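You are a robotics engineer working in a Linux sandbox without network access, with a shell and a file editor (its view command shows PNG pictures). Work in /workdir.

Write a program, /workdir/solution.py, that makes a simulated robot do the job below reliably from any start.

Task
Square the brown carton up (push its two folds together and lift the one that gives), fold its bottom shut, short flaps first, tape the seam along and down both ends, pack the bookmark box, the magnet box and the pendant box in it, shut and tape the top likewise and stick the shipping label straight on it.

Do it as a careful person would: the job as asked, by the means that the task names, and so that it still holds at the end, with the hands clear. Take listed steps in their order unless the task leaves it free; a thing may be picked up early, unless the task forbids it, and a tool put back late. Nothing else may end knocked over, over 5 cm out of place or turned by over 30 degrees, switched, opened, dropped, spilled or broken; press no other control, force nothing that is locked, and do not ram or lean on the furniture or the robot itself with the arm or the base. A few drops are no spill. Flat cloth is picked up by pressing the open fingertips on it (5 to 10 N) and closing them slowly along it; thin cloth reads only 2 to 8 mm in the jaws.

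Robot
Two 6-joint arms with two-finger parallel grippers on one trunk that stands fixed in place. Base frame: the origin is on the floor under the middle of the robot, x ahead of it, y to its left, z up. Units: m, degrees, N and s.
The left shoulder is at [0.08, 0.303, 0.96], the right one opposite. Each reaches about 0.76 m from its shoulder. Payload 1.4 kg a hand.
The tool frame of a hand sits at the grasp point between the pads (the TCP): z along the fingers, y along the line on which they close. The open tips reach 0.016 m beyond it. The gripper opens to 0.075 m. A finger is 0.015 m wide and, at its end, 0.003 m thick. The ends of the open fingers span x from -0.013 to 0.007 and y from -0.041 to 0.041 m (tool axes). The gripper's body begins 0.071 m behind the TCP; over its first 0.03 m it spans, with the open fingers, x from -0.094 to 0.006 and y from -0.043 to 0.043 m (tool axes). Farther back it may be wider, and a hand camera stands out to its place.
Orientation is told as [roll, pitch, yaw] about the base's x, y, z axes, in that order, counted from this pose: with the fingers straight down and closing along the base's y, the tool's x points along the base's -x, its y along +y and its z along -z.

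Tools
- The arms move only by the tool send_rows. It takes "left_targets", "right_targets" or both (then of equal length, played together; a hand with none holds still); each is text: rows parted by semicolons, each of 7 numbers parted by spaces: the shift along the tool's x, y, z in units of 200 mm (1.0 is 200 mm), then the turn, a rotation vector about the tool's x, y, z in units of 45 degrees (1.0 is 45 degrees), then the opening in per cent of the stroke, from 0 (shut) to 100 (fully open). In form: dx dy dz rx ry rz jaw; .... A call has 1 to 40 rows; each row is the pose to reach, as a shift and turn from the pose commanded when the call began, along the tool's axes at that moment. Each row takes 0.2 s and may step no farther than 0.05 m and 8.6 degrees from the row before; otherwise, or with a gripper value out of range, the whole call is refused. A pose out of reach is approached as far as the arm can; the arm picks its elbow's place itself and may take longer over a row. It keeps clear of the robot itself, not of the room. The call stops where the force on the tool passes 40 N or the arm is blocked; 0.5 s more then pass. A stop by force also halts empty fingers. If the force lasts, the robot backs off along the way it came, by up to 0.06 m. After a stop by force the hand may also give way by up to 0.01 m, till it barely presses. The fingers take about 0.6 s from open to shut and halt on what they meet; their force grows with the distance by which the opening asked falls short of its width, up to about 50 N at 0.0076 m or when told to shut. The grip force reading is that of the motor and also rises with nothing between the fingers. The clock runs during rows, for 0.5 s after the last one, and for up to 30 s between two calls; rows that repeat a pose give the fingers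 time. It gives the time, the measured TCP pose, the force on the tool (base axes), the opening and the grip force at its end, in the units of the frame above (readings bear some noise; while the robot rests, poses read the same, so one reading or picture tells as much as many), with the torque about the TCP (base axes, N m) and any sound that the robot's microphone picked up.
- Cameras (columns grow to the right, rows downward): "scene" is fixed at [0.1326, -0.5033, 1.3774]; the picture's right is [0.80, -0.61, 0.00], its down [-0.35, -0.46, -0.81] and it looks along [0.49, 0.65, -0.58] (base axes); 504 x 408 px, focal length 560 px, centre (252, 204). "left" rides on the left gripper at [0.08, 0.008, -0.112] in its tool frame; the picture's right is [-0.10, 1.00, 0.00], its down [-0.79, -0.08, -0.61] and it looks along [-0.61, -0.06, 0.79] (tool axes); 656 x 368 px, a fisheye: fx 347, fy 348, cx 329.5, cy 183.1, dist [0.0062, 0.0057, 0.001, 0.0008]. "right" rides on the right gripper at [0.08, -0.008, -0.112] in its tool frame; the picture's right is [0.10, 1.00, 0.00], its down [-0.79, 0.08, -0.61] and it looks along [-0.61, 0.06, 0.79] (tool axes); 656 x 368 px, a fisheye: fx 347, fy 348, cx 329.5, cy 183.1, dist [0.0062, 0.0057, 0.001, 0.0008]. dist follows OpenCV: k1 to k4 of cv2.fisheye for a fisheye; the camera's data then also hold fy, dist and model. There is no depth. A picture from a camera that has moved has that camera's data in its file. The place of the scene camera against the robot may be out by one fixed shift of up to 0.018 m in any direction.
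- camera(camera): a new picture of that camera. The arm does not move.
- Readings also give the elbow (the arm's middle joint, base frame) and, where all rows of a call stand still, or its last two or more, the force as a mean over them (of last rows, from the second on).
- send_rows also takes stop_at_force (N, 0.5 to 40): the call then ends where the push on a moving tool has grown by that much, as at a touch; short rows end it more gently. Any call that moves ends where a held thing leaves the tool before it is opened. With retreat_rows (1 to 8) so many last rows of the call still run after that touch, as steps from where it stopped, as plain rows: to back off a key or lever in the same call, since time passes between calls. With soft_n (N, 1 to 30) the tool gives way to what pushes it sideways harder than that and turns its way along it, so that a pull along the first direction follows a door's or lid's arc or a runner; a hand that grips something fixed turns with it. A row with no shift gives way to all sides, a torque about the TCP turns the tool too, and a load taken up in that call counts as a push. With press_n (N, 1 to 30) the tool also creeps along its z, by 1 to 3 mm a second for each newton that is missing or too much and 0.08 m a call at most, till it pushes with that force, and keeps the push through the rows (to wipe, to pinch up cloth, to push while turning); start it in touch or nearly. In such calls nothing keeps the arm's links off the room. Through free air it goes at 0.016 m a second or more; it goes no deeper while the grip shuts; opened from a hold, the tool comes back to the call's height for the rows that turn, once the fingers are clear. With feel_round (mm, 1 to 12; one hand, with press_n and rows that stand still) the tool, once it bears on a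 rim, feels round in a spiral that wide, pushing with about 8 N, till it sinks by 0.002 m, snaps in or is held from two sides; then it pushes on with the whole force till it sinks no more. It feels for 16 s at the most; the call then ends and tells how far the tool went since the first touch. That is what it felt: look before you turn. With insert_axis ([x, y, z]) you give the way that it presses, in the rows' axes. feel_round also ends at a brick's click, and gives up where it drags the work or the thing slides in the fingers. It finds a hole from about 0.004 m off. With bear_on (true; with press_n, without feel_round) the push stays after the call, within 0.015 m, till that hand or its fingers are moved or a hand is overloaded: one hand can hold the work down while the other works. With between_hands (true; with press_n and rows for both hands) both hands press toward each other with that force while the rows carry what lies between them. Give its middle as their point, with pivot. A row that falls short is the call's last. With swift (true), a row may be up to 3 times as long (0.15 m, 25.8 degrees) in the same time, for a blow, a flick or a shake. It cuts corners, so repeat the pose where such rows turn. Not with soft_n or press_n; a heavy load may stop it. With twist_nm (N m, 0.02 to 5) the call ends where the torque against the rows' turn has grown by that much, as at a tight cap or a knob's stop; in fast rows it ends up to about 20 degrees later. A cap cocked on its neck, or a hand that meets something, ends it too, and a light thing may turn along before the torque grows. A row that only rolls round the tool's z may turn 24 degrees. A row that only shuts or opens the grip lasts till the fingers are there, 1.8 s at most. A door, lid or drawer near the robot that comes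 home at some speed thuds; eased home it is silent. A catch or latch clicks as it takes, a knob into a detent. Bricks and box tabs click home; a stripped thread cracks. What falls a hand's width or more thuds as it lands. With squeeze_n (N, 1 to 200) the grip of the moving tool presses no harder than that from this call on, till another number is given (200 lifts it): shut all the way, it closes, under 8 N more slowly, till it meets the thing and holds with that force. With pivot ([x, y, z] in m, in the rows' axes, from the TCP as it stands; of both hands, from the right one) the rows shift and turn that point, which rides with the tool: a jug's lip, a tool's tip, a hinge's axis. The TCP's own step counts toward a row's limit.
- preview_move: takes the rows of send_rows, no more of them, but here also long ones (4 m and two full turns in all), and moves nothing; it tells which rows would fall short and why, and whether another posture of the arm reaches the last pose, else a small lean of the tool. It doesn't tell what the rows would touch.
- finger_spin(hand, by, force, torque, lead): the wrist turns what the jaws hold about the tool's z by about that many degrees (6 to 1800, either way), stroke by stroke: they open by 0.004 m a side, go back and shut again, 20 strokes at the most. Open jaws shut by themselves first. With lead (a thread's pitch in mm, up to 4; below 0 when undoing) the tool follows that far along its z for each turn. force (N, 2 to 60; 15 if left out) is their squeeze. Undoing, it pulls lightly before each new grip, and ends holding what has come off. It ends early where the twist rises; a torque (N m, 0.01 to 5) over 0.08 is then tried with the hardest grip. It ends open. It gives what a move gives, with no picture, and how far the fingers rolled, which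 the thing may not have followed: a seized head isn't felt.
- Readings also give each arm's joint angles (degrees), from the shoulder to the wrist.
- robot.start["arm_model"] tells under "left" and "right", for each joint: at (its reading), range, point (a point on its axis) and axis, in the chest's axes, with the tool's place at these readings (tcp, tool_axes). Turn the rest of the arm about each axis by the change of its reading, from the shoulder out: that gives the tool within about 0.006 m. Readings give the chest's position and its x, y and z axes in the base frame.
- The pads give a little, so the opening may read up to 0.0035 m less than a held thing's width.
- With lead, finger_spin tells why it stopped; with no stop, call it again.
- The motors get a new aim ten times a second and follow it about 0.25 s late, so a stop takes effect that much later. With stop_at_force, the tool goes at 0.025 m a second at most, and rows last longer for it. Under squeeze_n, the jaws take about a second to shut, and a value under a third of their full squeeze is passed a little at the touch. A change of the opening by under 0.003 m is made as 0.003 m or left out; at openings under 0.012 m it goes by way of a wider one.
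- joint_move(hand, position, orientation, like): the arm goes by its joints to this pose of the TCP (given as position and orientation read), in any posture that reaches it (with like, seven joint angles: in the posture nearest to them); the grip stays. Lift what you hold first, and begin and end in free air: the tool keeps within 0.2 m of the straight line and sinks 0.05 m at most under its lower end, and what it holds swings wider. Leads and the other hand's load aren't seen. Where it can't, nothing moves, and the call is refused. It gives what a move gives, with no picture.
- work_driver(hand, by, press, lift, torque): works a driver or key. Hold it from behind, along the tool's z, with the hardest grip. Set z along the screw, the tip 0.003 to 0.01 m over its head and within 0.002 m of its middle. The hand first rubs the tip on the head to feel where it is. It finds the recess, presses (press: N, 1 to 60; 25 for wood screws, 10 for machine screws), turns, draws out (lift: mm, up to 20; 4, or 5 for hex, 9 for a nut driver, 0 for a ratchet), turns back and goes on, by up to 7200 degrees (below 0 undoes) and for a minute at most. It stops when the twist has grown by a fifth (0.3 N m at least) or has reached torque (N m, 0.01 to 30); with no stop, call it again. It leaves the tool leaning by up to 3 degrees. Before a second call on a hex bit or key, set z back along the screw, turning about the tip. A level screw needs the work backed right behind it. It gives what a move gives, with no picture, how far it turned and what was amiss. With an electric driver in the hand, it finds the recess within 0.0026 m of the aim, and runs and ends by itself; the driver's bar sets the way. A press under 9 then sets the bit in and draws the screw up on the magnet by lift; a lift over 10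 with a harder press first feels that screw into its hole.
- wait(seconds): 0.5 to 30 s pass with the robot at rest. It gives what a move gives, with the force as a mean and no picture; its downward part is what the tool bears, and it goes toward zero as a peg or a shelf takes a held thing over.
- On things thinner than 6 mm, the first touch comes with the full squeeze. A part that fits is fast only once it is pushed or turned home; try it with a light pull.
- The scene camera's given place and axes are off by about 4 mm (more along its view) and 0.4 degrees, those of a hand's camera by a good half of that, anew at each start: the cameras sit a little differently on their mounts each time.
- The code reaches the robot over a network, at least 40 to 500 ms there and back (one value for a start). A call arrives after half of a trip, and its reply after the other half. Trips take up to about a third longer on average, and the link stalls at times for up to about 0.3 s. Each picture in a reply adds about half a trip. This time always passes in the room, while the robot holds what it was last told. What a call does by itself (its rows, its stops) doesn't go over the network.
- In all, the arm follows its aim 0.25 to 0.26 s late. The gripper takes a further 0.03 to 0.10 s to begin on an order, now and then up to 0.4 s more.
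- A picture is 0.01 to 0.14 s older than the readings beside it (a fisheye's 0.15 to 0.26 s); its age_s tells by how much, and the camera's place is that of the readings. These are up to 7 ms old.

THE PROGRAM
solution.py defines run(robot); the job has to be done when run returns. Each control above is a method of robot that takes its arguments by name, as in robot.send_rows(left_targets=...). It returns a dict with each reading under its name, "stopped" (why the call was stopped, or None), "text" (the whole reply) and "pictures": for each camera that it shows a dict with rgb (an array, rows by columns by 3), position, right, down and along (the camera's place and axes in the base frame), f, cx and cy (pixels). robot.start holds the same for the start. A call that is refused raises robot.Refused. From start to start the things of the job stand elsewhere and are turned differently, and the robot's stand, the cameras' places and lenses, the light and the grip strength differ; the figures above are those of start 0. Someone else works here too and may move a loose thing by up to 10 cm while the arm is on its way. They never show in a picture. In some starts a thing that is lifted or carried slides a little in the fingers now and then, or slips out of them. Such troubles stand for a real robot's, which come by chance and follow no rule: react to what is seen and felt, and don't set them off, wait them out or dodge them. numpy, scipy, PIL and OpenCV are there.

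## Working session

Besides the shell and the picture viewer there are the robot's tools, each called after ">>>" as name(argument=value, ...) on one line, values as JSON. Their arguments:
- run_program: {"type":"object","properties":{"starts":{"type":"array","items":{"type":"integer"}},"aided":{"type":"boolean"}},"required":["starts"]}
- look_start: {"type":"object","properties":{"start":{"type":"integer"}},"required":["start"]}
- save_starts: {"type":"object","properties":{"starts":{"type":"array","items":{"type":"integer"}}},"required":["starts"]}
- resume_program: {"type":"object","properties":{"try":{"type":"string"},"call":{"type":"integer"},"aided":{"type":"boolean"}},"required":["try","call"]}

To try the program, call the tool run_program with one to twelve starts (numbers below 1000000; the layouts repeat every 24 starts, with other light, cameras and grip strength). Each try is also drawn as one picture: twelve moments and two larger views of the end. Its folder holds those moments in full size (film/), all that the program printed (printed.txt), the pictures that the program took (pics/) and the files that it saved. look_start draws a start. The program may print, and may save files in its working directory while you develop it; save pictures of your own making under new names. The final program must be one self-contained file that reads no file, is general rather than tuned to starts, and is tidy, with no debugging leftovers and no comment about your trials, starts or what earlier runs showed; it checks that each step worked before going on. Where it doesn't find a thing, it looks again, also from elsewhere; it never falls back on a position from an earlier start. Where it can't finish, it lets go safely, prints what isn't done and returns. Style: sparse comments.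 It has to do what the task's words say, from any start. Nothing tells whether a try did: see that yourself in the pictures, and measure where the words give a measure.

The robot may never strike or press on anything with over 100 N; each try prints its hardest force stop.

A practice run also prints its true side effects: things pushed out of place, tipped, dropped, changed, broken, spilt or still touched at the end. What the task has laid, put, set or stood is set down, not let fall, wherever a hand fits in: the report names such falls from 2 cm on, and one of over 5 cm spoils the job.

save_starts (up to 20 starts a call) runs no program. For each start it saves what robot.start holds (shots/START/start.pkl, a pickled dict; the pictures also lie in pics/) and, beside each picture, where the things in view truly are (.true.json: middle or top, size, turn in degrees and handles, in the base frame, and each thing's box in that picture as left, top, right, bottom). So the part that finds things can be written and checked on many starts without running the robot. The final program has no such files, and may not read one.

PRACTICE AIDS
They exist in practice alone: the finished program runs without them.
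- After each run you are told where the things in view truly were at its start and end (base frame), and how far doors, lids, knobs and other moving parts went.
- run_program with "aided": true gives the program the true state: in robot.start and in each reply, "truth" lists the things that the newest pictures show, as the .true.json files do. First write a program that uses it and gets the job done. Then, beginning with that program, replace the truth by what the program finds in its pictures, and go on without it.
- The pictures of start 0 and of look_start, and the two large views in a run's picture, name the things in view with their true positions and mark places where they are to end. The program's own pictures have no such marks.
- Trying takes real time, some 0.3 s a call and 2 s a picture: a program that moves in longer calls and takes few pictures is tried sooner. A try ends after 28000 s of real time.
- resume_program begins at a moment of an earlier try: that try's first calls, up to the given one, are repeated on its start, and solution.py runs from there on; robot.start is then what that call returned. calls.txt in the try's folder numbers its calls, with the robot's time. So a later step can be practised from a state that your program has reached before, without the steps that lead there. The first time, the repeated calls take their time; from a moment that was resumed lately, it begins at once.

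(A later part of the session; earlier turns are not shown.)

View /workdir/v/m.png

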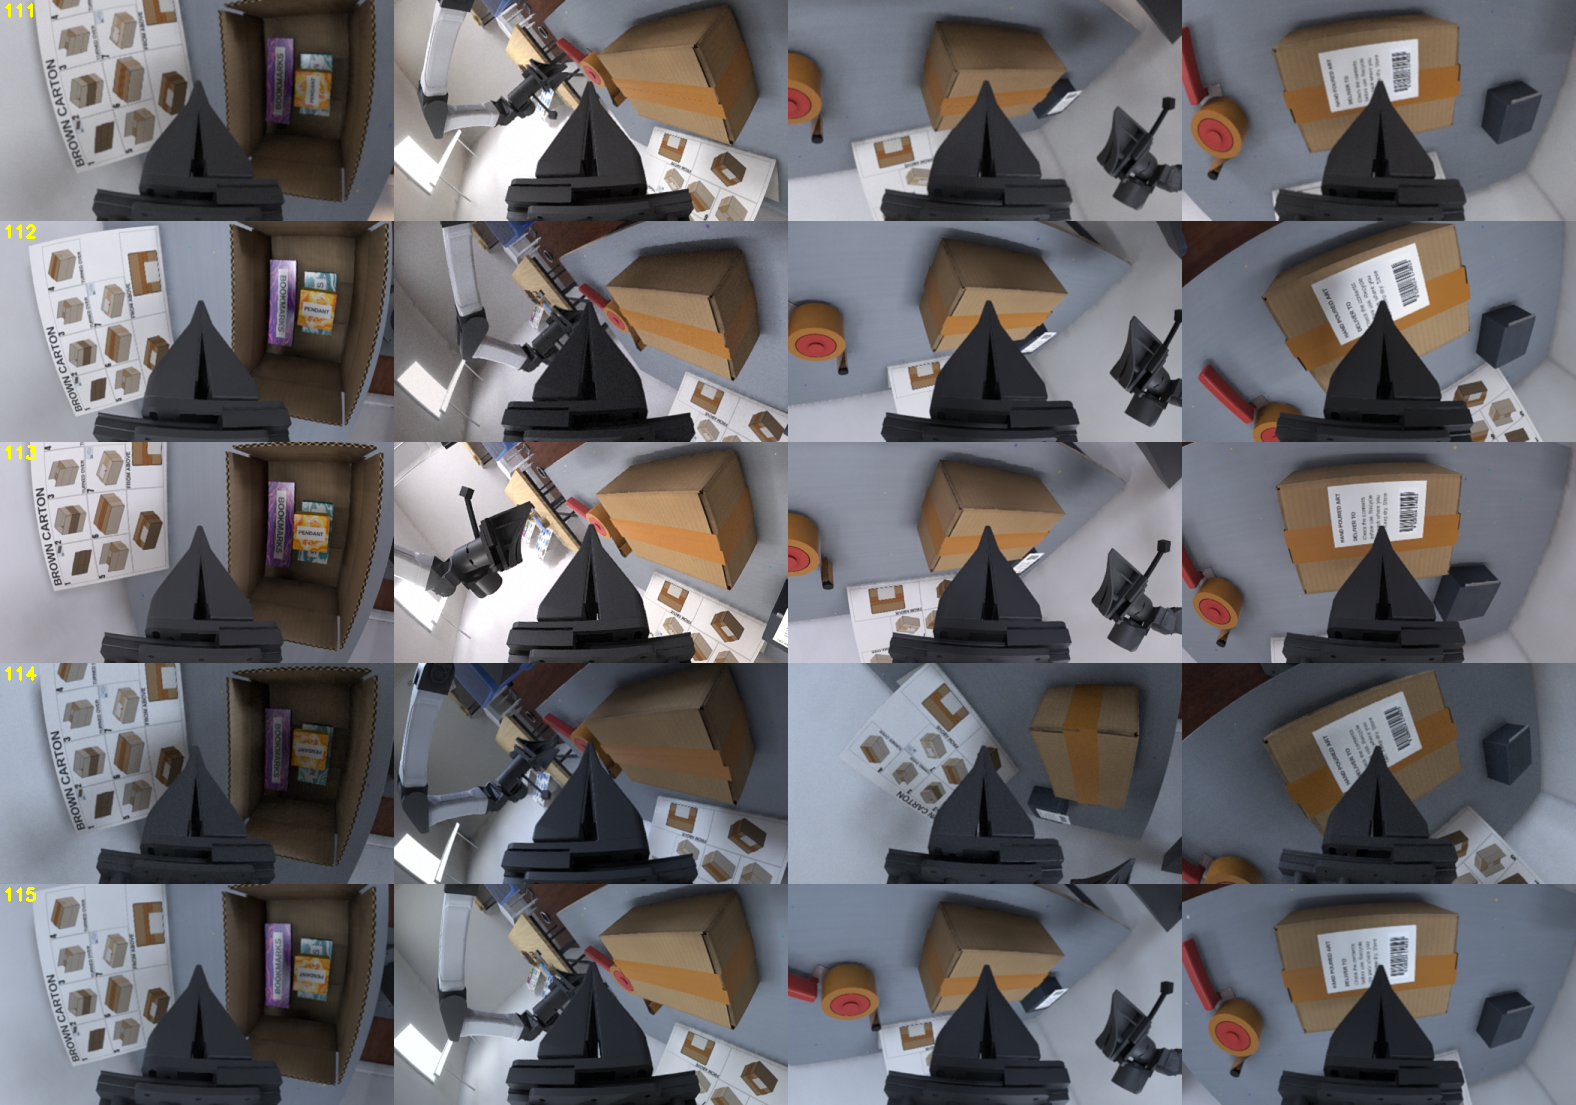

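```bash
cd /workdir && python3 ends.py 122 116 117 118 119 120
```

```text
(no output)
```

View /workdir/v/m.png

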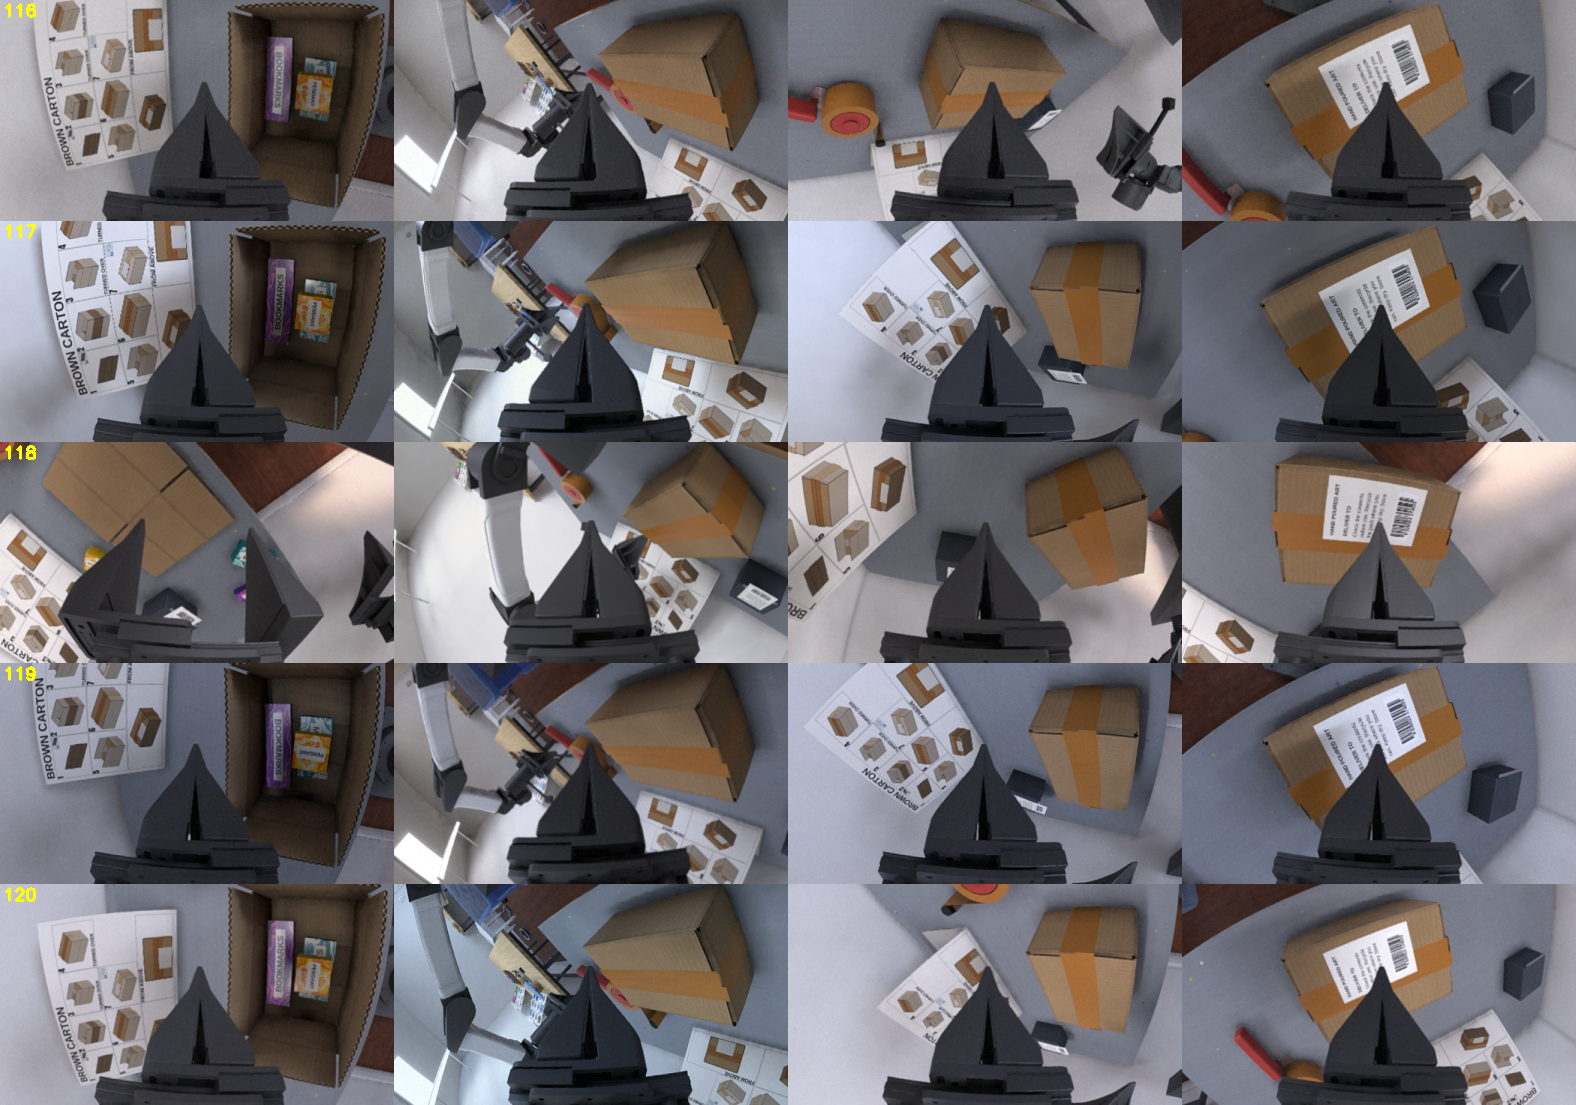

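View /workdir/runs/122_start118/film.png

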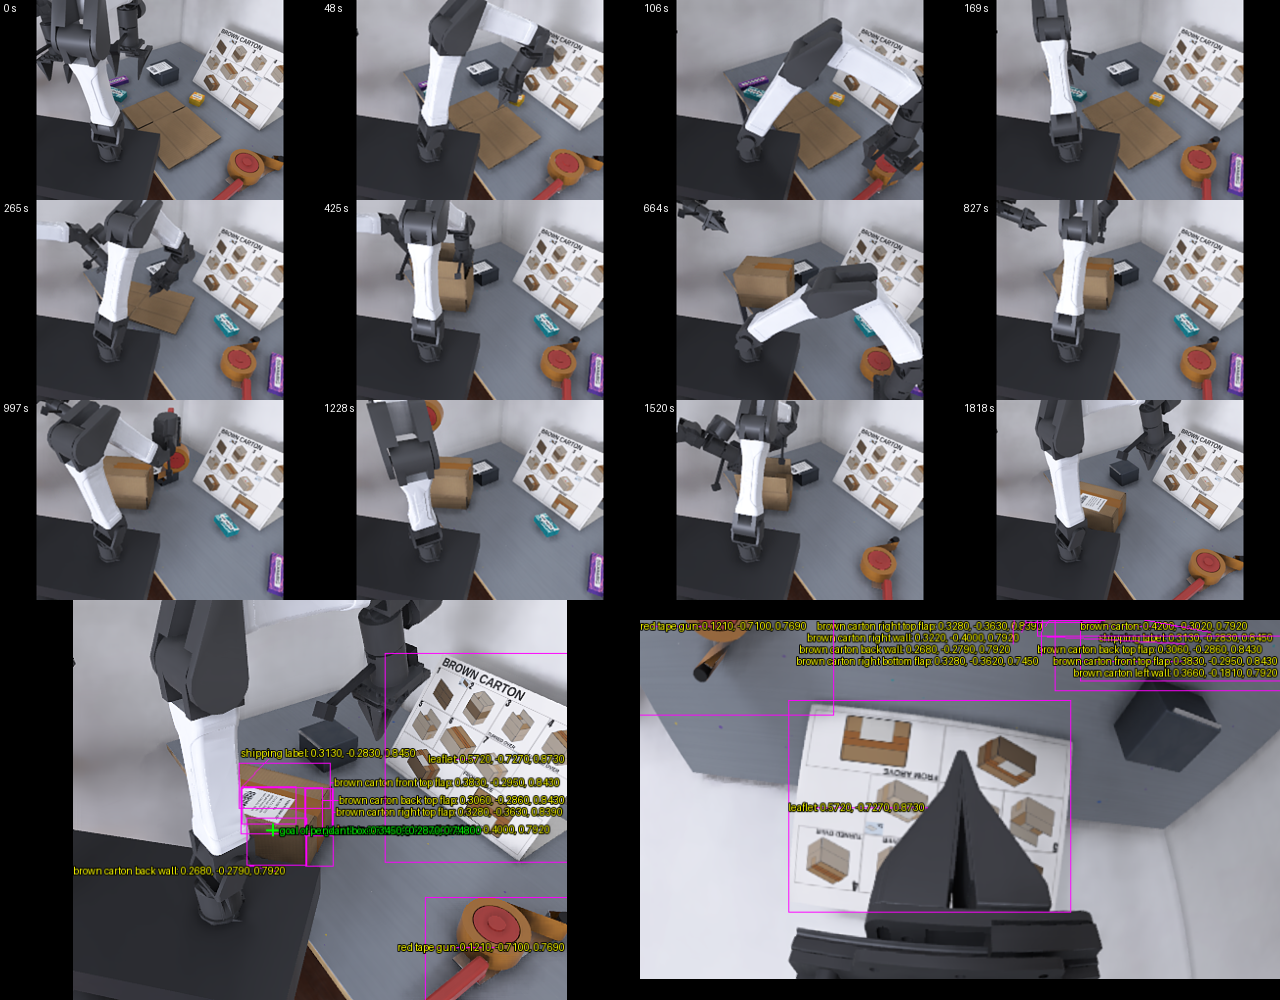

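```bash
cd /workdir && ls runs/122_start118; cat > bottoms.py <<'E'
# the pairs of seam pictures taken while the carton stands bottom up
import sys,glob,os,json,cv2,numpy as np
num=lambda f:int(os.path.basename(f).split('_')[0])
for d in sorted(glob.glob(f'/workdir/runs/{sys.argv[1]}_*')):
    fs=sorted(glob.glob(d+'/pics/*.png'),key=num)
    print(d[-3:],' '.join(f"{num(f)}{f.split('_')[-1][0]}" for f in fs if num(f)>130))
E
python3 bottoms.py 122; grep -n "def tape" -A42 src/l_gun.py | cut -d- -f2- | tail -75
```

```text
calls.txt
film
film.png
pics
printed.txt
solution.py
111 134l 137r 145l 148r 153r 165r 169l 172r 175s 213r 216l 227r 231l 234l 237r 270l 274r 277r 284l 317l 321r 324l 334r 338l 341l 344r 354r 358l 365l 368r 372r 377l 389r 401r 404r 408l 421r 433r 436r 439r 451r 454l 457r 488l 491r 495r 502l 534l 537r 540r 551r 555l 558l 561l 567l 579r
112 135l 138r 142s 180r 183l 195r 198l 201l 204r 239l 242r 245l 248r 265l 268r 271r 279l 312l 315r 326r 329l 333l 336r 346r 350l 357l 360r 364r 369l 372l 384r 396r 399r 404l 416r 428r 431r 434r 446r 458r 461l 464r 495l 498r 502r 509l 551l 554r 557r 568r 572l 575l 578l 584l 596r
113 134r 137l 141r 144s 180r 183l 195r 198l 201l 204r 237l 240r 243r 251l 286l 289r 300r 303l 306l 310r 320r 324l 331l 334r 338r 343l 354l 357l 370r 382r 385r 389l 402r 414r 417r 421l 434r 445r 448l 452r 484l 487r 491r 498l 529l 533r 536l 539r 542r 554r 558l 561l 564l 570l 582r
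114 169r 172l 184r 187l 190l 193r 227l 230r 233r 241l 275l 278r 281r 292r 295l 298l 301r 312r 315l 323l 326r 330r 334l 347r 359r 362r 367l 379r 391r 394r 397r 409r 412l 415r 447l 450r 453r 461l 493l 496r 499r 510r 514l 517l 520l 526l 538r
115 169r 172l 184r 187l 190l 193r 226l 229r 232r 240l 274l 278r 288r 292l 295l 298r 309r 312l 319l 322r 327r 331l 344r 356r 359r 363l 376r 388r 391r 394l 397l 404l 407l 420r 432r 435l 438r 470l 474r 477r 484l 517l 520r 523r 534r 538l 541l 544l 550l 562r
116 149r 153l 164r 168l 171l 174r 208l 211l 212s 215l 218r 221r 229l 263l 266r 277r 280l 283l 287r 297r 301l 308l 311r 315r 320l 333r 345r 348r 352l 365r 368r 380r 383r 387l 400r 411r 414l 418r 449l 452r 456r 463l 495l 498r 501r 512r 516l 519l 523l 529l 542r
117 135l 140r 148l 151r 156l 159r 163s 202r 205l 216r 220l 223l 226r 260l 263r 266r 274l 307l 310r 313l 324r 327l 330l 333r 344r 347l 355l 358r 362r 366l 379r 391r 394r 397r 409r 412r 415r 427r 430l 433r 464l 468r 471r 478l 510l 513r 516r 527r 531l 534l 537l 543l 555r
118 135r 150l 153r 162l 165r 170l 173r 176s 220r 223l 234r 237l 241l 244r 276l 279r 283l 286r 296l 299r 303r 310l 313l 355l 358l 361r 364r 367r 370r 378l 409l 413r 416l 419l 422r 425r 428r 442l 445r 459l 463l 466r 480l 483r 487r 494l 497l 520l 523l 524s 527l 530r 533r 536r 539r 546l 549l 572l 575l 576s 579l 582r 585r 588r 602l 605l 609r 615l 618r 621r 628l 631l 666l 669r 679r 682l 685l 688r 699r 702l 709l 712r 716r 719r 732r 735r 738r 749r 752r 755r 768r 771l 774r 805l 808r 811r 818l 849l 852r 856l 859r 862r 873r 876l 879r 889l 892r 896r 899r 902r 909r 917r 920r 926r
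119 154r 158l 169r 172l 176l 179r 213l 216r 219r 227l 261l 264r 275r 278l 282l 285r 296r 299l 306l 310r 314r 318l 330l 343r 346r 349r 358r 362l 375r 386r 390r 394l 406r 418r 421r 424r 436r 448r 451l 454r 485l 488r 492r 499l 530l 534r 537r 548r 552l 555l 558l 563l 576r
120 153r 157l 168r 171l 175l 178r 212l 215r 218l 221r 240l 243r 247r 254l 289l 292r 303r 306l 309l 312r 323r 326l 334l 337r 341r 345l 358r 370r 373r 378l 390r 402r 405r 410l 413l 425r 430l 442r 454r 457l 460r 491l 494r 498r 505l 536l 540r 543r 554r 558l 561l 564l 570l 582r
295:    def tape(self, form):
        """One strip from wall to wall, torn off as the gun leaves; the carton takes the form only if that is whole."""
        self.hold_gun()
        C, deck = self.carton, form.height
        self.measure("left")
        if gap(C, self.carton)[0] < 0.02 and gap(C, self.carton)[1] < 7:
            self.carton = C
            good = self.first_half(deck, C) and self.second_half(deck, C)
            self.rig.look("scene"); print("   taped", good, angles())  # DEBUG
            self.set_carton(self.carton, form if good else AJAR[form])
        self.put_gun(self.gun_turned)
```

```bash
cd /workdir && cat > mont.py <<'E'
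# mont.py RUN cols scale start:pic,pic ...
import sys,cv2,numpy as np
run,cols,sc=sys.argv[1],int(sys.argv[2]),float(sys.argv[3]); ims=[]
for a in sys.argv[4:]:
    s,ps=a.split(':')
    for p in ps.split(','):
        im=cv2.imread(f'/workdir/runs/{run}_start{s}/pics/{int(p[:-1]):03d}_'+{'l':'left','r':'right','s':'scene'}[p[-1]]+'.png')
        im=cv2.resize(im,(int(656*sc),int(368*sc)),interpolation=cv2.INTER_AREA); cv2.putText(im,s+' '+p,(3,14),0,0.5,(0,255,255),2); ims.append(im)
while len(ims)%cols: ims.append(ims[0]*0)
cv2.imwrite('/workdir/v/m.png',np.vstack([np.hstack(ims[i:i+cols]) for i in range(0,len(ims),cols)]))
E
python3 mont.py 122 4 0.58 118:409l,413r,416l,419l,422r,425r,442l,445r,459l,463l,466r,480l,483r,497l,520l,523l,527l,530r,549l,572l,579l,582r,602l,631l,666l,669r,768r,771l; grep -n "def seal" -A36 src/m_job.py | cut -d- -f2-
```

```text
398:    def seal(self, form):
        for attempt in range(4):
            if attempt or self.form is not form:
                self.tape(form)
            if self.form is form or self.seam_lies(self.settle(), form.height):
                self.set_carton(self.carton, form)
                found = self.settle()
                if self.seam_lies(found, form.height) and self.tails_lie(found):
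                    return
            elif attempt % 2:
                self.shut(form)
        raise Failed("the tape does not stay on the seam")

    def turn_over(self):
        """Lift the carton off-centre twice: it swings onto its far side, and from there onto its bottom."""
        S, self.folded = self.station, 0.0
        swing = np.array([(x, 0.125, 0.06, 0.005) for x in np.linspace(-HALF_L, HALF_L, 9)])
        L = first_good([S @ pose(-EY * back) for back in (0, 0.01, 0.02, 0.03)],
                       lambda L: beside(placed(L, swing), self.blocks("carton")), 0.002)[0]
        for _ in range(6):
            if self.form is OPEN and self.feels_open():
                return self.settle()
            if self.form is OPEN:
                self.recognise(UPTURNED, LYING)
                self.measure(*HANDS)
            C = self.carton
            if self.form is UPTURNED:
                self.hinge([(C, -0.052, 0.115, 25), (C, -0.047, 0.145, 25), (C, -0.037, 0.17, 25), (C, -0.027, 0.186, 25),
                            (L, 0.022, 0.186, 25), (L, 0.0255, 0.165, 25), (L, 0.0255, 0.134, 25), (L, 0.0255, 0.124, 25)], 6, 1.2)
            else:
                self.hinge([(C, 0.004, 0.076, 32), (C, 0.004, 0.1, 32), (C, 0.008, 0.115, 32), (C, 0.012, 0.132, 30),
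                            (S, 0, 0.132, 18), (S, 0, 0.092, 18), (S, 0, 0.08, 18)], 6, 1.2)
            self.recognise(UPTURNED, LYING, OPEN)
            if self.form is not OPEN:
                self.measure(*HANDS)
        raise Failed("the carton does not turn over")
```

View /workdir/v/m.png

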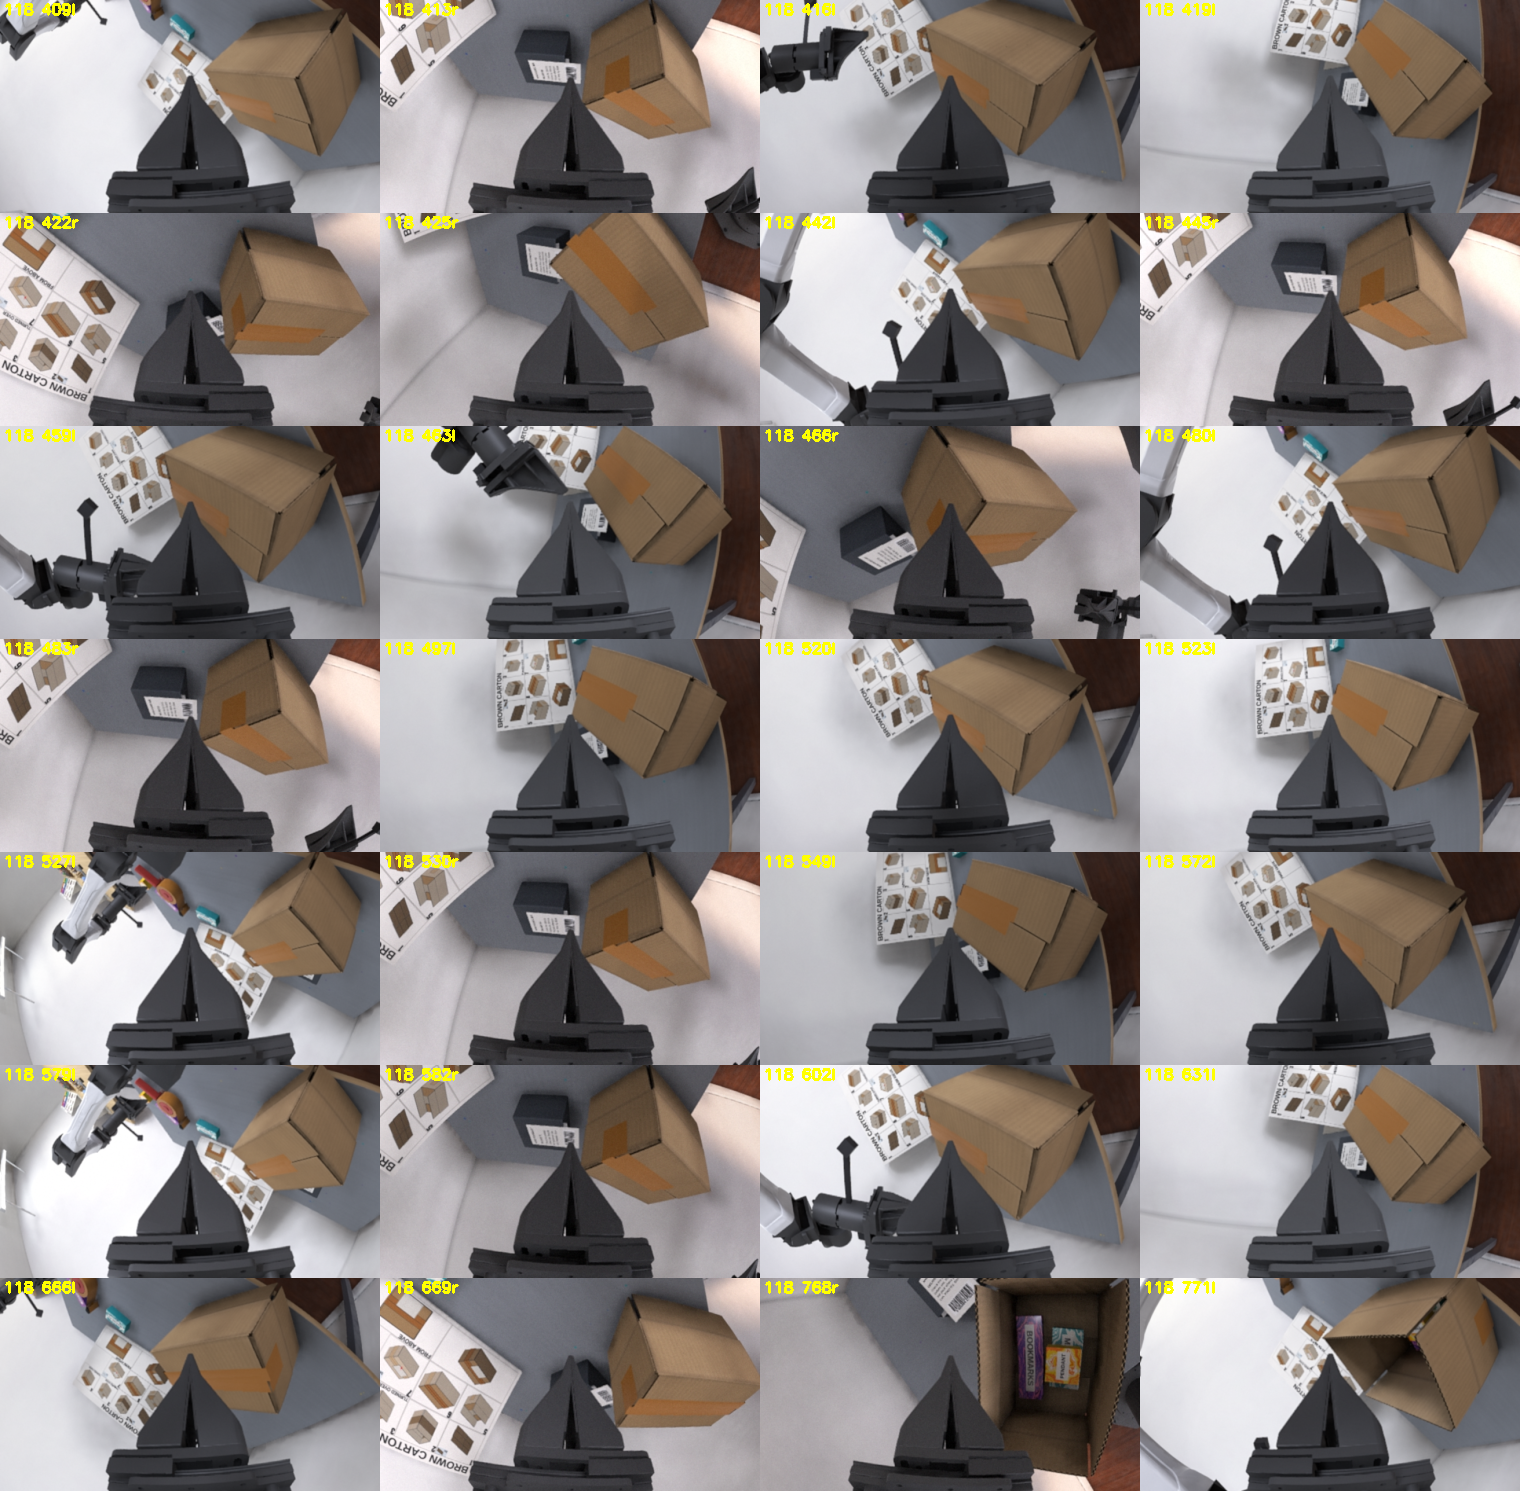

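```bash
cd /workdir && python3 mont.py 122 4 0.58 111:317l,321r 112:312l,315r 113:286l,289r 114:275l,278r 115:274l,278r 116:263l,266r 117:307l,310r 119:261l,264r 120:289l,292r 115:397l,404l
```

```text
(no output)
```

View /workdir/v/m.png

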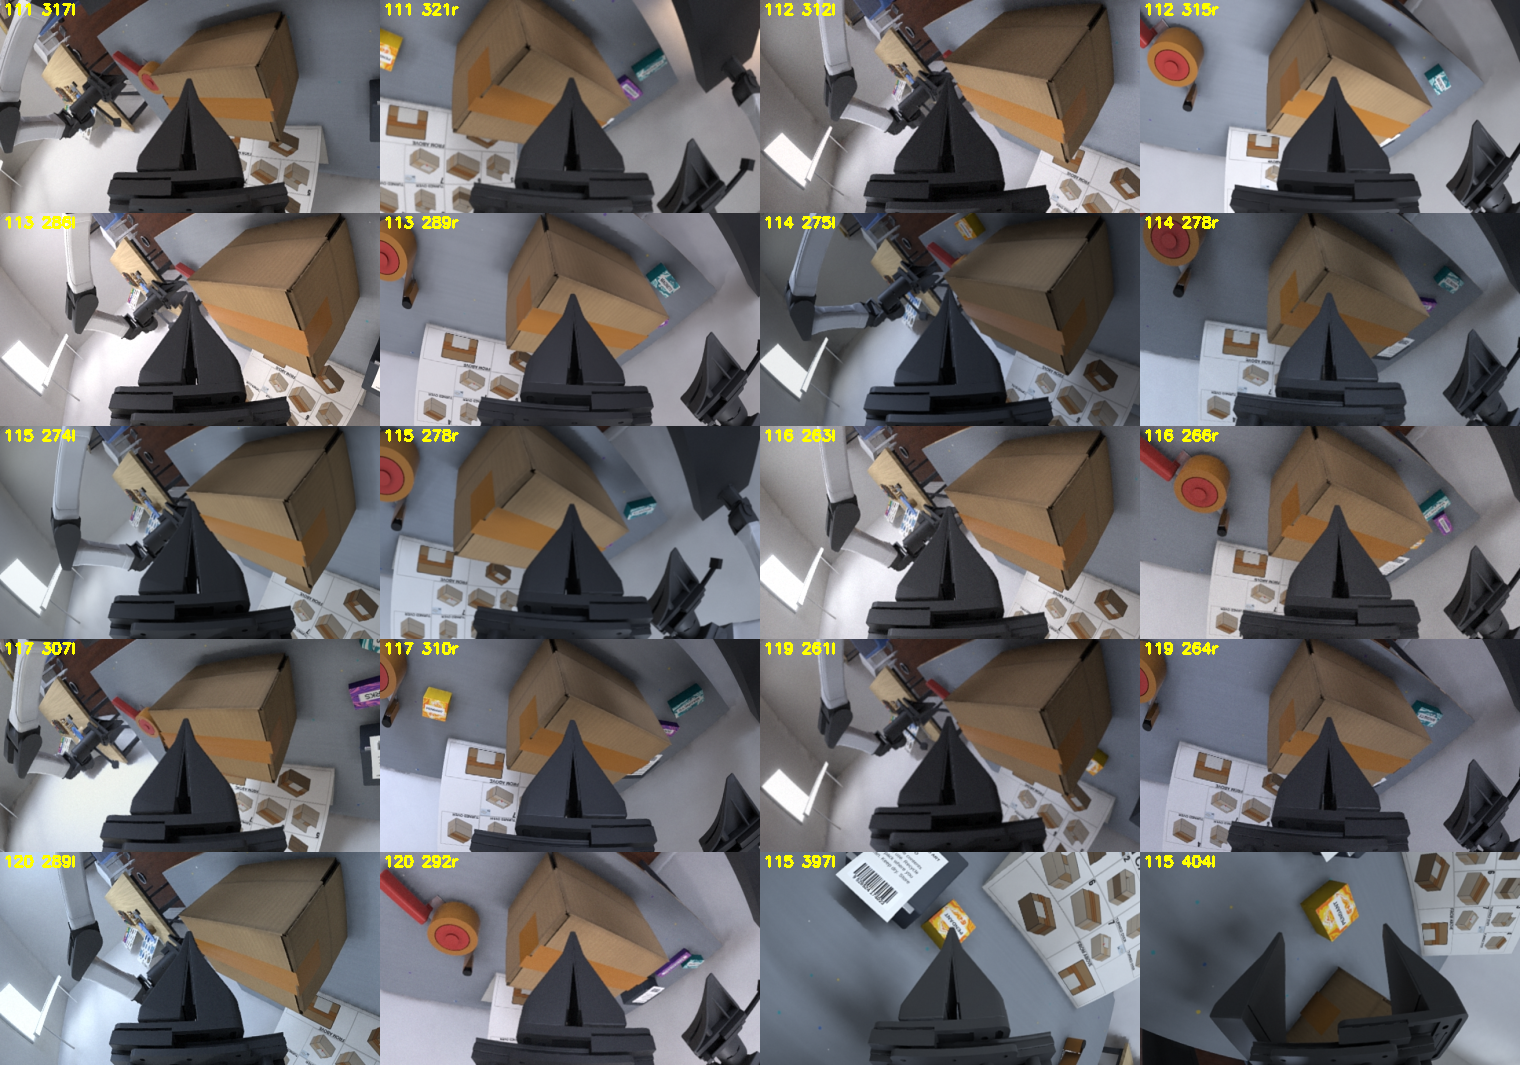

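```bash
cd /workdir && sed -n 184,296p src/l_gun.py; awk '$1>=378 && $1<=408 || $1>=497 && $1<=520 || $1>=549 && $1<=572 || $1>=631 && $1<=665' runs/122_start118/calls.txt | awk '{printf "%s:%s%s ", $1,$2,($4=="send_rows"?"":substr($4,1,1))}'
```

```text
    def steadying_for(self, C, deck):
        """The gun's leans at the top and foot of the left tail, and two poses for the left hand: one waiting, one holding."""
        sweeps, blocks = {}, self.blocks("carton")
        for lean, last in ((82, 82), (78, 82), (74, 74), (74, 62), (68, 68), (68, 58), (62, 56), (56, 56)):
            keys = ((-0.097, deck + 0.012, lean, 7), (-0.13, deck, lean), (-0.125, deck - TAIL, last, 5.5, 180), (-0.14, deck - TAIL, last))
            guns = [rolling(C, *key[:3]) for key in keys]
            body = np.vstack([placed(G, GUN_BALLS) for G in guns])
            if min(self.slack("right", [G @ WORKING for G in guns], blocks, 0.022), beside(body, blocks)) > 0.006:
                sweeps[lean, last] = np.vstack([body] + [self.as_read("right", taping(C, *key), 0.022) for key in keys])
        if not sweeps:
            raise Failed("the tape gun does not reach the carton's left end")
        top, dice = [Block(up(C, deck / 2), (0.114, 0.079, deck / 2))], np.random.default_rng(int(self.rig.last["t"]))
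        low, high = vec(-0.05, -0.055, -70, 35, -120), vec(0.05, -0.03, 20, 80, 60)

        def score(style):
            poses = [steadying(C, deck + z, style) for z in (0, 0.025)]
            worst = min(room("left", *poses) * 0.001 - 0.01, beside(arm_balls("left", poses[0], 0), top) - 0.004)
            if worst < 0:
                return worst - 0.1, None, style
            balls = np.vstack([self.as_read("left", T, 0) for T in (up(poses[0], 0.01), steadying(C, deck, style, 12))])
            return highest((min(apart(balls, sweep), 0.03) + 0.0001 * leans[1], leans, style) for leans, sweep in sweeps.items())

        def polish(best):
            for size in np.geomspace(0.12, 0.015, 150):
                best = highest([best, score(np.clip(best[2] + (high - low) * dice.normal(0, size, 5), low, high))])
            return best

        tries = (polish(highest(map(score, dice.uniform(low, high, (120, 5))))) for _ in range(4))
        value, leans, style = first_good(tries, lambda best: best[0], 0.02)[0]
        print("   steadying", (value, leans[0]), leans[1], style)  # DEBUG
        if value < -0.005:
            raise Failed("the left hand cannot steady the carton")
        passing = np.vstack([sweeps[leans]] + [arm_balls("right", taping(C, *key), 0.022) for key in tearing_off(deck, leans[0])])
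        waits = [self.posture("left", a, b, 85, 55) for a in (10, 0, -8, -15, -25, -35) for b in (-10, -25)]
        return leans, first_good(waits, lambda T: self.slack("left", [T], blocks, partner=passing), 0.035)[0], style

    def roller(self):
        return apply(inv(self.carton) @ self.rig.at["right"] @ inv(WORKING), ROLLER)

    def roll(self, *keys):
        """Lead the gun through keys of taping(); tells whether that ran out tape in one piece."""
        rig, earlier = self.rig, len(self.rig.heard)
        stop = rig.move(right=[taping(self.carton, *key) for key in keys], speed=0.04, turn=20, hold=1)
        print("     roll", (self.roller() * 1000).round(), (rig.force("right") + EZ * 4.7) @ self.carton[:3, :3], rig.heard[earlier:])  # DEBUG
        return not stop and "rip" in rig.heard[earlier:] and "snap" not in rig.heard[earlier:]

    def meet_wall(self, along, height, lean, force):
        """Press the roller on an end wall; returns where it meets it."""
        for _ in range(3):
            self.roll((along, height, lean, force, 0 if along > 0 else 180))
            before, along = along, self.roller()[0]
            if abs(along - before) < 0.004:
                break
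        return along

    def first_half(self, deck, C):
        """Up the right end wall and along the seam, while the left hand keeps the flaps down."""
        rig, axle = self.rig, deck + 0.012
        self.travel("right", taping(C, END + 0.04, deck - TAIL + 0.01, 0))
        self.travel("left", astride(C, deck + 0.08), jaw=STROKE)
        self.snapshot("left")  # DEBUG
        rig.move(left=astride(C, deck + 0.02), speed=0.05)
        rig.move(left=[astride(C, deck + 0.005), astride(C, deck, 13 + 5 * stretch(C, "left"))], speed=0.04, hold=1, jaw=0.044)
        self.snapshot("left"); self.rig.look("right"); print("    ", true_roller(self))  # DEBUG
        rig.heard = ""
        for across in (-0.007, -0.023, 0.009, -0.037, 0.023):
            self.carton = C @ pose((0, across, 0))
            self.roll((END + 0.012, deck - TAIL, 0))
            wall = self.meet_wall(END, deck - TAIL, 0, 6)
            good = self.roll((wall, deck - 0.03, 0, 6.5, 0)) or rig.heard.rfind("rip") > rig.heard.rfind("snap")
            print("    ", true_roller(self))  # DEBUG
            if good:
                break
        self.carton = C @ pose((wall - END, across, 0))
        good = good and self.roll((END, deck - 0.005, 0, 6, 0), (END - 0.002, axle + 0.002, 0, 4.5, 15), (0.1, axle + 0.002, 0, 5, 70))
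        if good and self.roller()[0] > 0.104:
            self.roll((0.106, axle + 0.016, 0), (0.098, axle + 0.012, 0), (0.098, axle, 0, 5))
        good = (good and self.roller()[0] < 0.105 and self.roll((0.09, axle, 0, 9), (0.01, axle, 0, 10))
                and abs(self.roller()[2] - axle + 0.004) < 0.016)
        print("    ", true_roller(self))  # DEBUG
        if not good:
            along, _, height = self.roller()
            self.roll((along + 0.012, height + 0.005, 0), (along + 0.02, deck + 0.1, 0))
        rig.move(left=[astride(C, deck + 0.005), astride(C, deck + 0.05, along=-0.11)], speed=0.08)
        return good

    def second_half(self, deck, C):
        """On along the seam and down the left end wall, where the left hand steadies the carton."""
        rig, axle = self.rig, deck + 0.012
        C = C @ pose(EX * min(0, (inv(C) @ self.carton)[0, 3] + 0.004))
        (lean, last), aside, style = self.steadying_for(C, deck)
        self.bulk = ((0, 0, deck / 2), (HALF_L, HALF_W, deck / 2))
        self.travel("left", aside, jaw=0.0)
        good = self.roll((-0.04, axle, lean * 0.15, 9), (-0.075, axle, lean * 0.5, 8), (-0.094, axle, lean, 7))
        if good:
            level = min(deck, self.roller()[2] - 0.008)
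            self.travel("left", steadying(C, deck + 0.025, style))
            rig.move(left=[steadying(C, deck + 0.002, style), steadying(C, deck, style, 12)], speed=0.04, hold=1)
            print("    ", true_gun(self))  # DEBUG
            for wide in (0.008, 0.018):
                self.roll((-0.11, axle, lean, 6), (-END - wide, level + 0.007, lean, 4), (-END - wide / 2, level - 0.013, lean, 2, 180))
                wall = self.meet_wall(-END, level - 0.017, (3 * lean + last) / 4, 5)
                if self.roller()[2] < level - 0.003:
                    break
            good = self.roller()[2] < level - 0.003 and self.roll((wall, level - TAIL, last, 5.5, 180))
            self.roll((wall - 0.016, self.roller()[2], last))
            rig.move(left=[steadying(C, deck + 0.002, style), steadying(C, deck + 0.018, style)], speed=0.06)
            self.travel("left", aside)
        self.roll((-0.138, max(self.roller()[2], deck - 0.01), lean), *tearing_off(deck, lean))
        return good

    def tape(self, form):
        """One strip from wall to wall, torn off as the gun leaves; the carton takes the form only if that is whole."""
378:758.5 379:759.6w 380:759.8c 381:763.5 382:766.2 383:767.9 384:769.7 385:771.1 386:772.4 387:773.8 388:775.1 389:783.7w 390:786.4 391:788.4 392:789.5w 393:789.7c 394:792.2 395:793.3w 396:793.4c 397:796.0 398:797.8 399:799.5 400:801.0 401:804.4 402:805.7 403:806.9 404:808.1 405:809.3 406:817.9w 407:821.0 408:822.8 497:991.5c 498:997.3 499:1000.9 500:1002.9 501:1006.1 502:1007.8 503:1009.6 504:1010.7 505:1012.1 506:1014.2 507:1016.0 508:1017.3 509:1018.7 510:1021.2 511:1025.4 512:1027.8 513:1033.9 514:1036.0 515:1037.4 516:1038.8 517:1041.9 518:1043.0w 519:1043.1c 520:1045.2 549:1097.9c 550:1100.3 551:1101.5w 552:1101.6c 553:1104.1 554:1105.2w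 555:1105.4c 556:1106.9 557:1109.3 558:1112.8 559:1115.2 560:1116.3w 561:1116.5c 562:1119.6 563:1120.7w 564:1120.8c 565:1127.2 566:1128.3w 567:1128.5c 568:1129.6 569:1132.8 570:1135.0 571:1136.8 572:1138.7 631:1281.3w 632:1281.4c 633:1283.6 634:1285.6 635:1287.8 636:1289.9 637:1292.1 638:1294.0 639:1295.4 640:1297.8 641:1299.0w 642:1299.1c 643:1305.8 644:1306.9w 645:1307.0c 646:1309.2 647:1311.5 648:1317.1 649:1319.0 650:1321.4 651:1322.5w 652:1322.6c 653:1325.3 654:1326.4w 655:1326.6c 656:1328.7 657:1329.9 658:1331.0w 659:1331.2c 660:1338.2 661:1339.3w 662:1339.5c 663:1340.8 664:1343.7 665:1347.5 
```

```bash
cd /workdir; grep -n "^TAIL\|TAIL =\|, TAIL" src/*.py | head -3; python3 - <<'E'
import cv2,numpy as np
def c(s,p,x,y,w=150,h=150):
    im=cv2.imread(f'runs/122_start{s}/pics/{p}.png')[y:y+h,x:x+w]; return cv2.resize(im,None,fx=2.6,fy=2.6,interpolation=cv2.INTER_CUBIC)
cv2.imwrite('v/m.png',np.hstack([c(111,'321_right',115,50),c(113,'286_left',470,100),c(117,'516_right',420,30),c(118,'666_left',360,70)]))
E
```

```text
src/g_things.py:270:TAILS = {UPTURNED: ((0, 0.169), (0, 0.141), EY), LYING: ((0.08, HALF_W), (0.052, HALF_W), EZ),
src/l_gun.py:4:END, TAIL = HALF_L + 0.008, 0.052
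```

View /workdir/v/m.png

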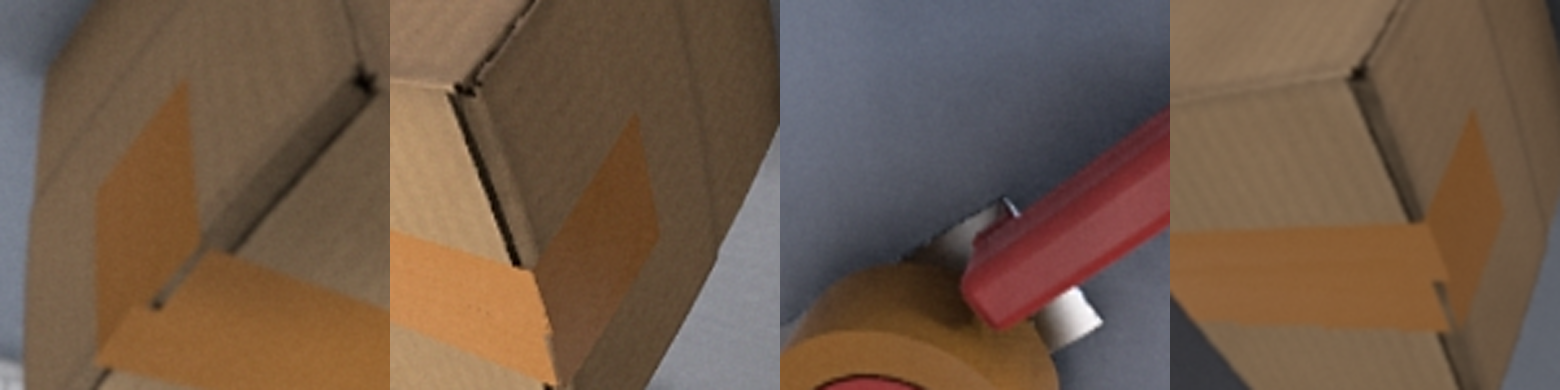

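```bash
cd /workdir && cmp solution.py runs/122_start111/solution.py && echo same; grep -n "print(\|open(\|pickle\|truth\|DEBUG\|import " solution.py; grep -n "#" solution.py | cut -c1-190; sed -n 1,12p solution.py; tail -45 solution.py
```

```text
same
2:import itertools
3:import math
4:import re
6:import cv2
7:import numpy as np
8:from scipy.optimize import least_squares
9:from scipy.spatial.transform import Rotation
1384:def footprint(C, hand, T):
2295:                + [footprint(C, h, before_fold(C, h, 0.008)) for h in HANDS]
2304:                keep_out += [Block(way @ pose(FLAT_BULK[0]), FLAT_BULK[1])] + [footprint(way, h, way @ presses[h]) for h in HANDS]
2634:            if self.form is OPEN and self.feels_open():
2651:    def feels_open(self):
2852:        print(f"Stopped: {reason}. Not done: {', '.join(name for name, _ in steps)}.")
2856:            print(f"The hands are not clear: {reason}.")
26:# ---------------------------------------------------------------- geometry
123:# ---------------------------------------------------------------- arm kinematics
214:# ---------------------------------------------------------------- cameras
300:# ---------------------------------------------------------------- motion
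408:            # A row that falls short ends the call for both hands.
451:# ---------------------------------------------------------------- clearance
497:# The room that the robot keeps free round them when the arms cross.
571:# ---------------------------------------------------------------- fitting shapes to pictures
711:# ---------------------------------------------------------------- the things and how they are found
839:# The gun rests on its plate, overturned, or on either edge; then its handle may droop over the table's rim.
1028:# ---------------------------------------------------------------- calibration on the flat carton
1126:# ---------------------------------------------------------------- hand poses
1127:# A carton frame lies on the table; its x runs along the seam to the robot's right, its y away from the robot.
1256:# The gun's frame lies on the table under it. It is turned with one grasp and worked with the other.
1319:# Across the carton, the level set on, and the hand's tilt toward the robot, which lifts the wrist over the far flap.
1363:# ---------------------------------------------------------------- the work place
1642:# ---------------------------------------------------------------- moving the boxes
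1935:# ---------------------------------------------------------------- the tape gun
2232:# ---------------------------------------------------------------- the carton
2457:            # The right fingertip grips a little higher, so that the squeeze works against the creases' spring.
2562:            # Up to about 30 degrees the flaps may wedge on the short ones, and then give way at once.
2587:            # The carton slides toward the hand whose flap gives first.
2667:            # Bottom up and upright have one outline; bottom up has to show its tape.
2713:            # A label that is part way out droops, and is gripped deeper.
"""Square up, shut, tape, pack and label a carton with two arms."""
import itertools
import math
import re

import cv2
import numpy as np
from scipy.optimize import least_squares
from scipy.spatial.transform import Rotation

TABLE = 0.74
EX, EY, EZ = np.eye(3)
                return step()
            except Failed as reason:
                slips.append(isinstance(reason, Slipped) and self.carried is not None)
                remedy = self.recover if slips[-1] or self.lost else self.regroup
                if len(slips) > 6 or slips.count(False) > 2 or self.station is None:
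                    raise

    def let_go(self):
        self.back_off()
        if self.carried and self.carried[1] == "gun":
            self.put_gun(self.carried[2])
        elif self.carried:
            self.set_down(*self.carried)
        self.rest("right", "left")

    def steps(self):
        yield "finding the things", self.survey
        yield "making room", self.make_room
        yield "squaring the carton up", self.square
        yield "standing it bottom up", self.stand_up
        yield "shutting its bottom", lambda: self.shut(UPTURNED)
        yield "taping its bottom", lambda: self.seal(UPTURNED)
        yield "turning it over", self.turn_over
        for name in BOXES:
            yield f"packing the {name} box", lambda name=name: self.pack(name)
        yield "shutting its top", lambda: (self.settle(), self.shut(SHUT))
        yield "taping its top", lambda: self.seal(SHUT)
        yield "putting the tape gun back", lambda: self.turn_gun(self.gun_home)
        yield "sticking the label on", self.stick_label
        yield "taking the hands away", lambda: self.rest("right", "left")


def run(robot):
    job = Job(robot)
    steps = list(job.steps())
    try:
        while steps:
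            job.attempt(steps[0][1])
            steps.pop(0)
    except Exception as reason:
        print(f"Stopped: {reason}. Not done: {', '.join(name for name, _ in steps)}.")
        try:
            job.let_go()
        except Exception as reason:
            print(f"The hands are not clear: {reason}.")
```

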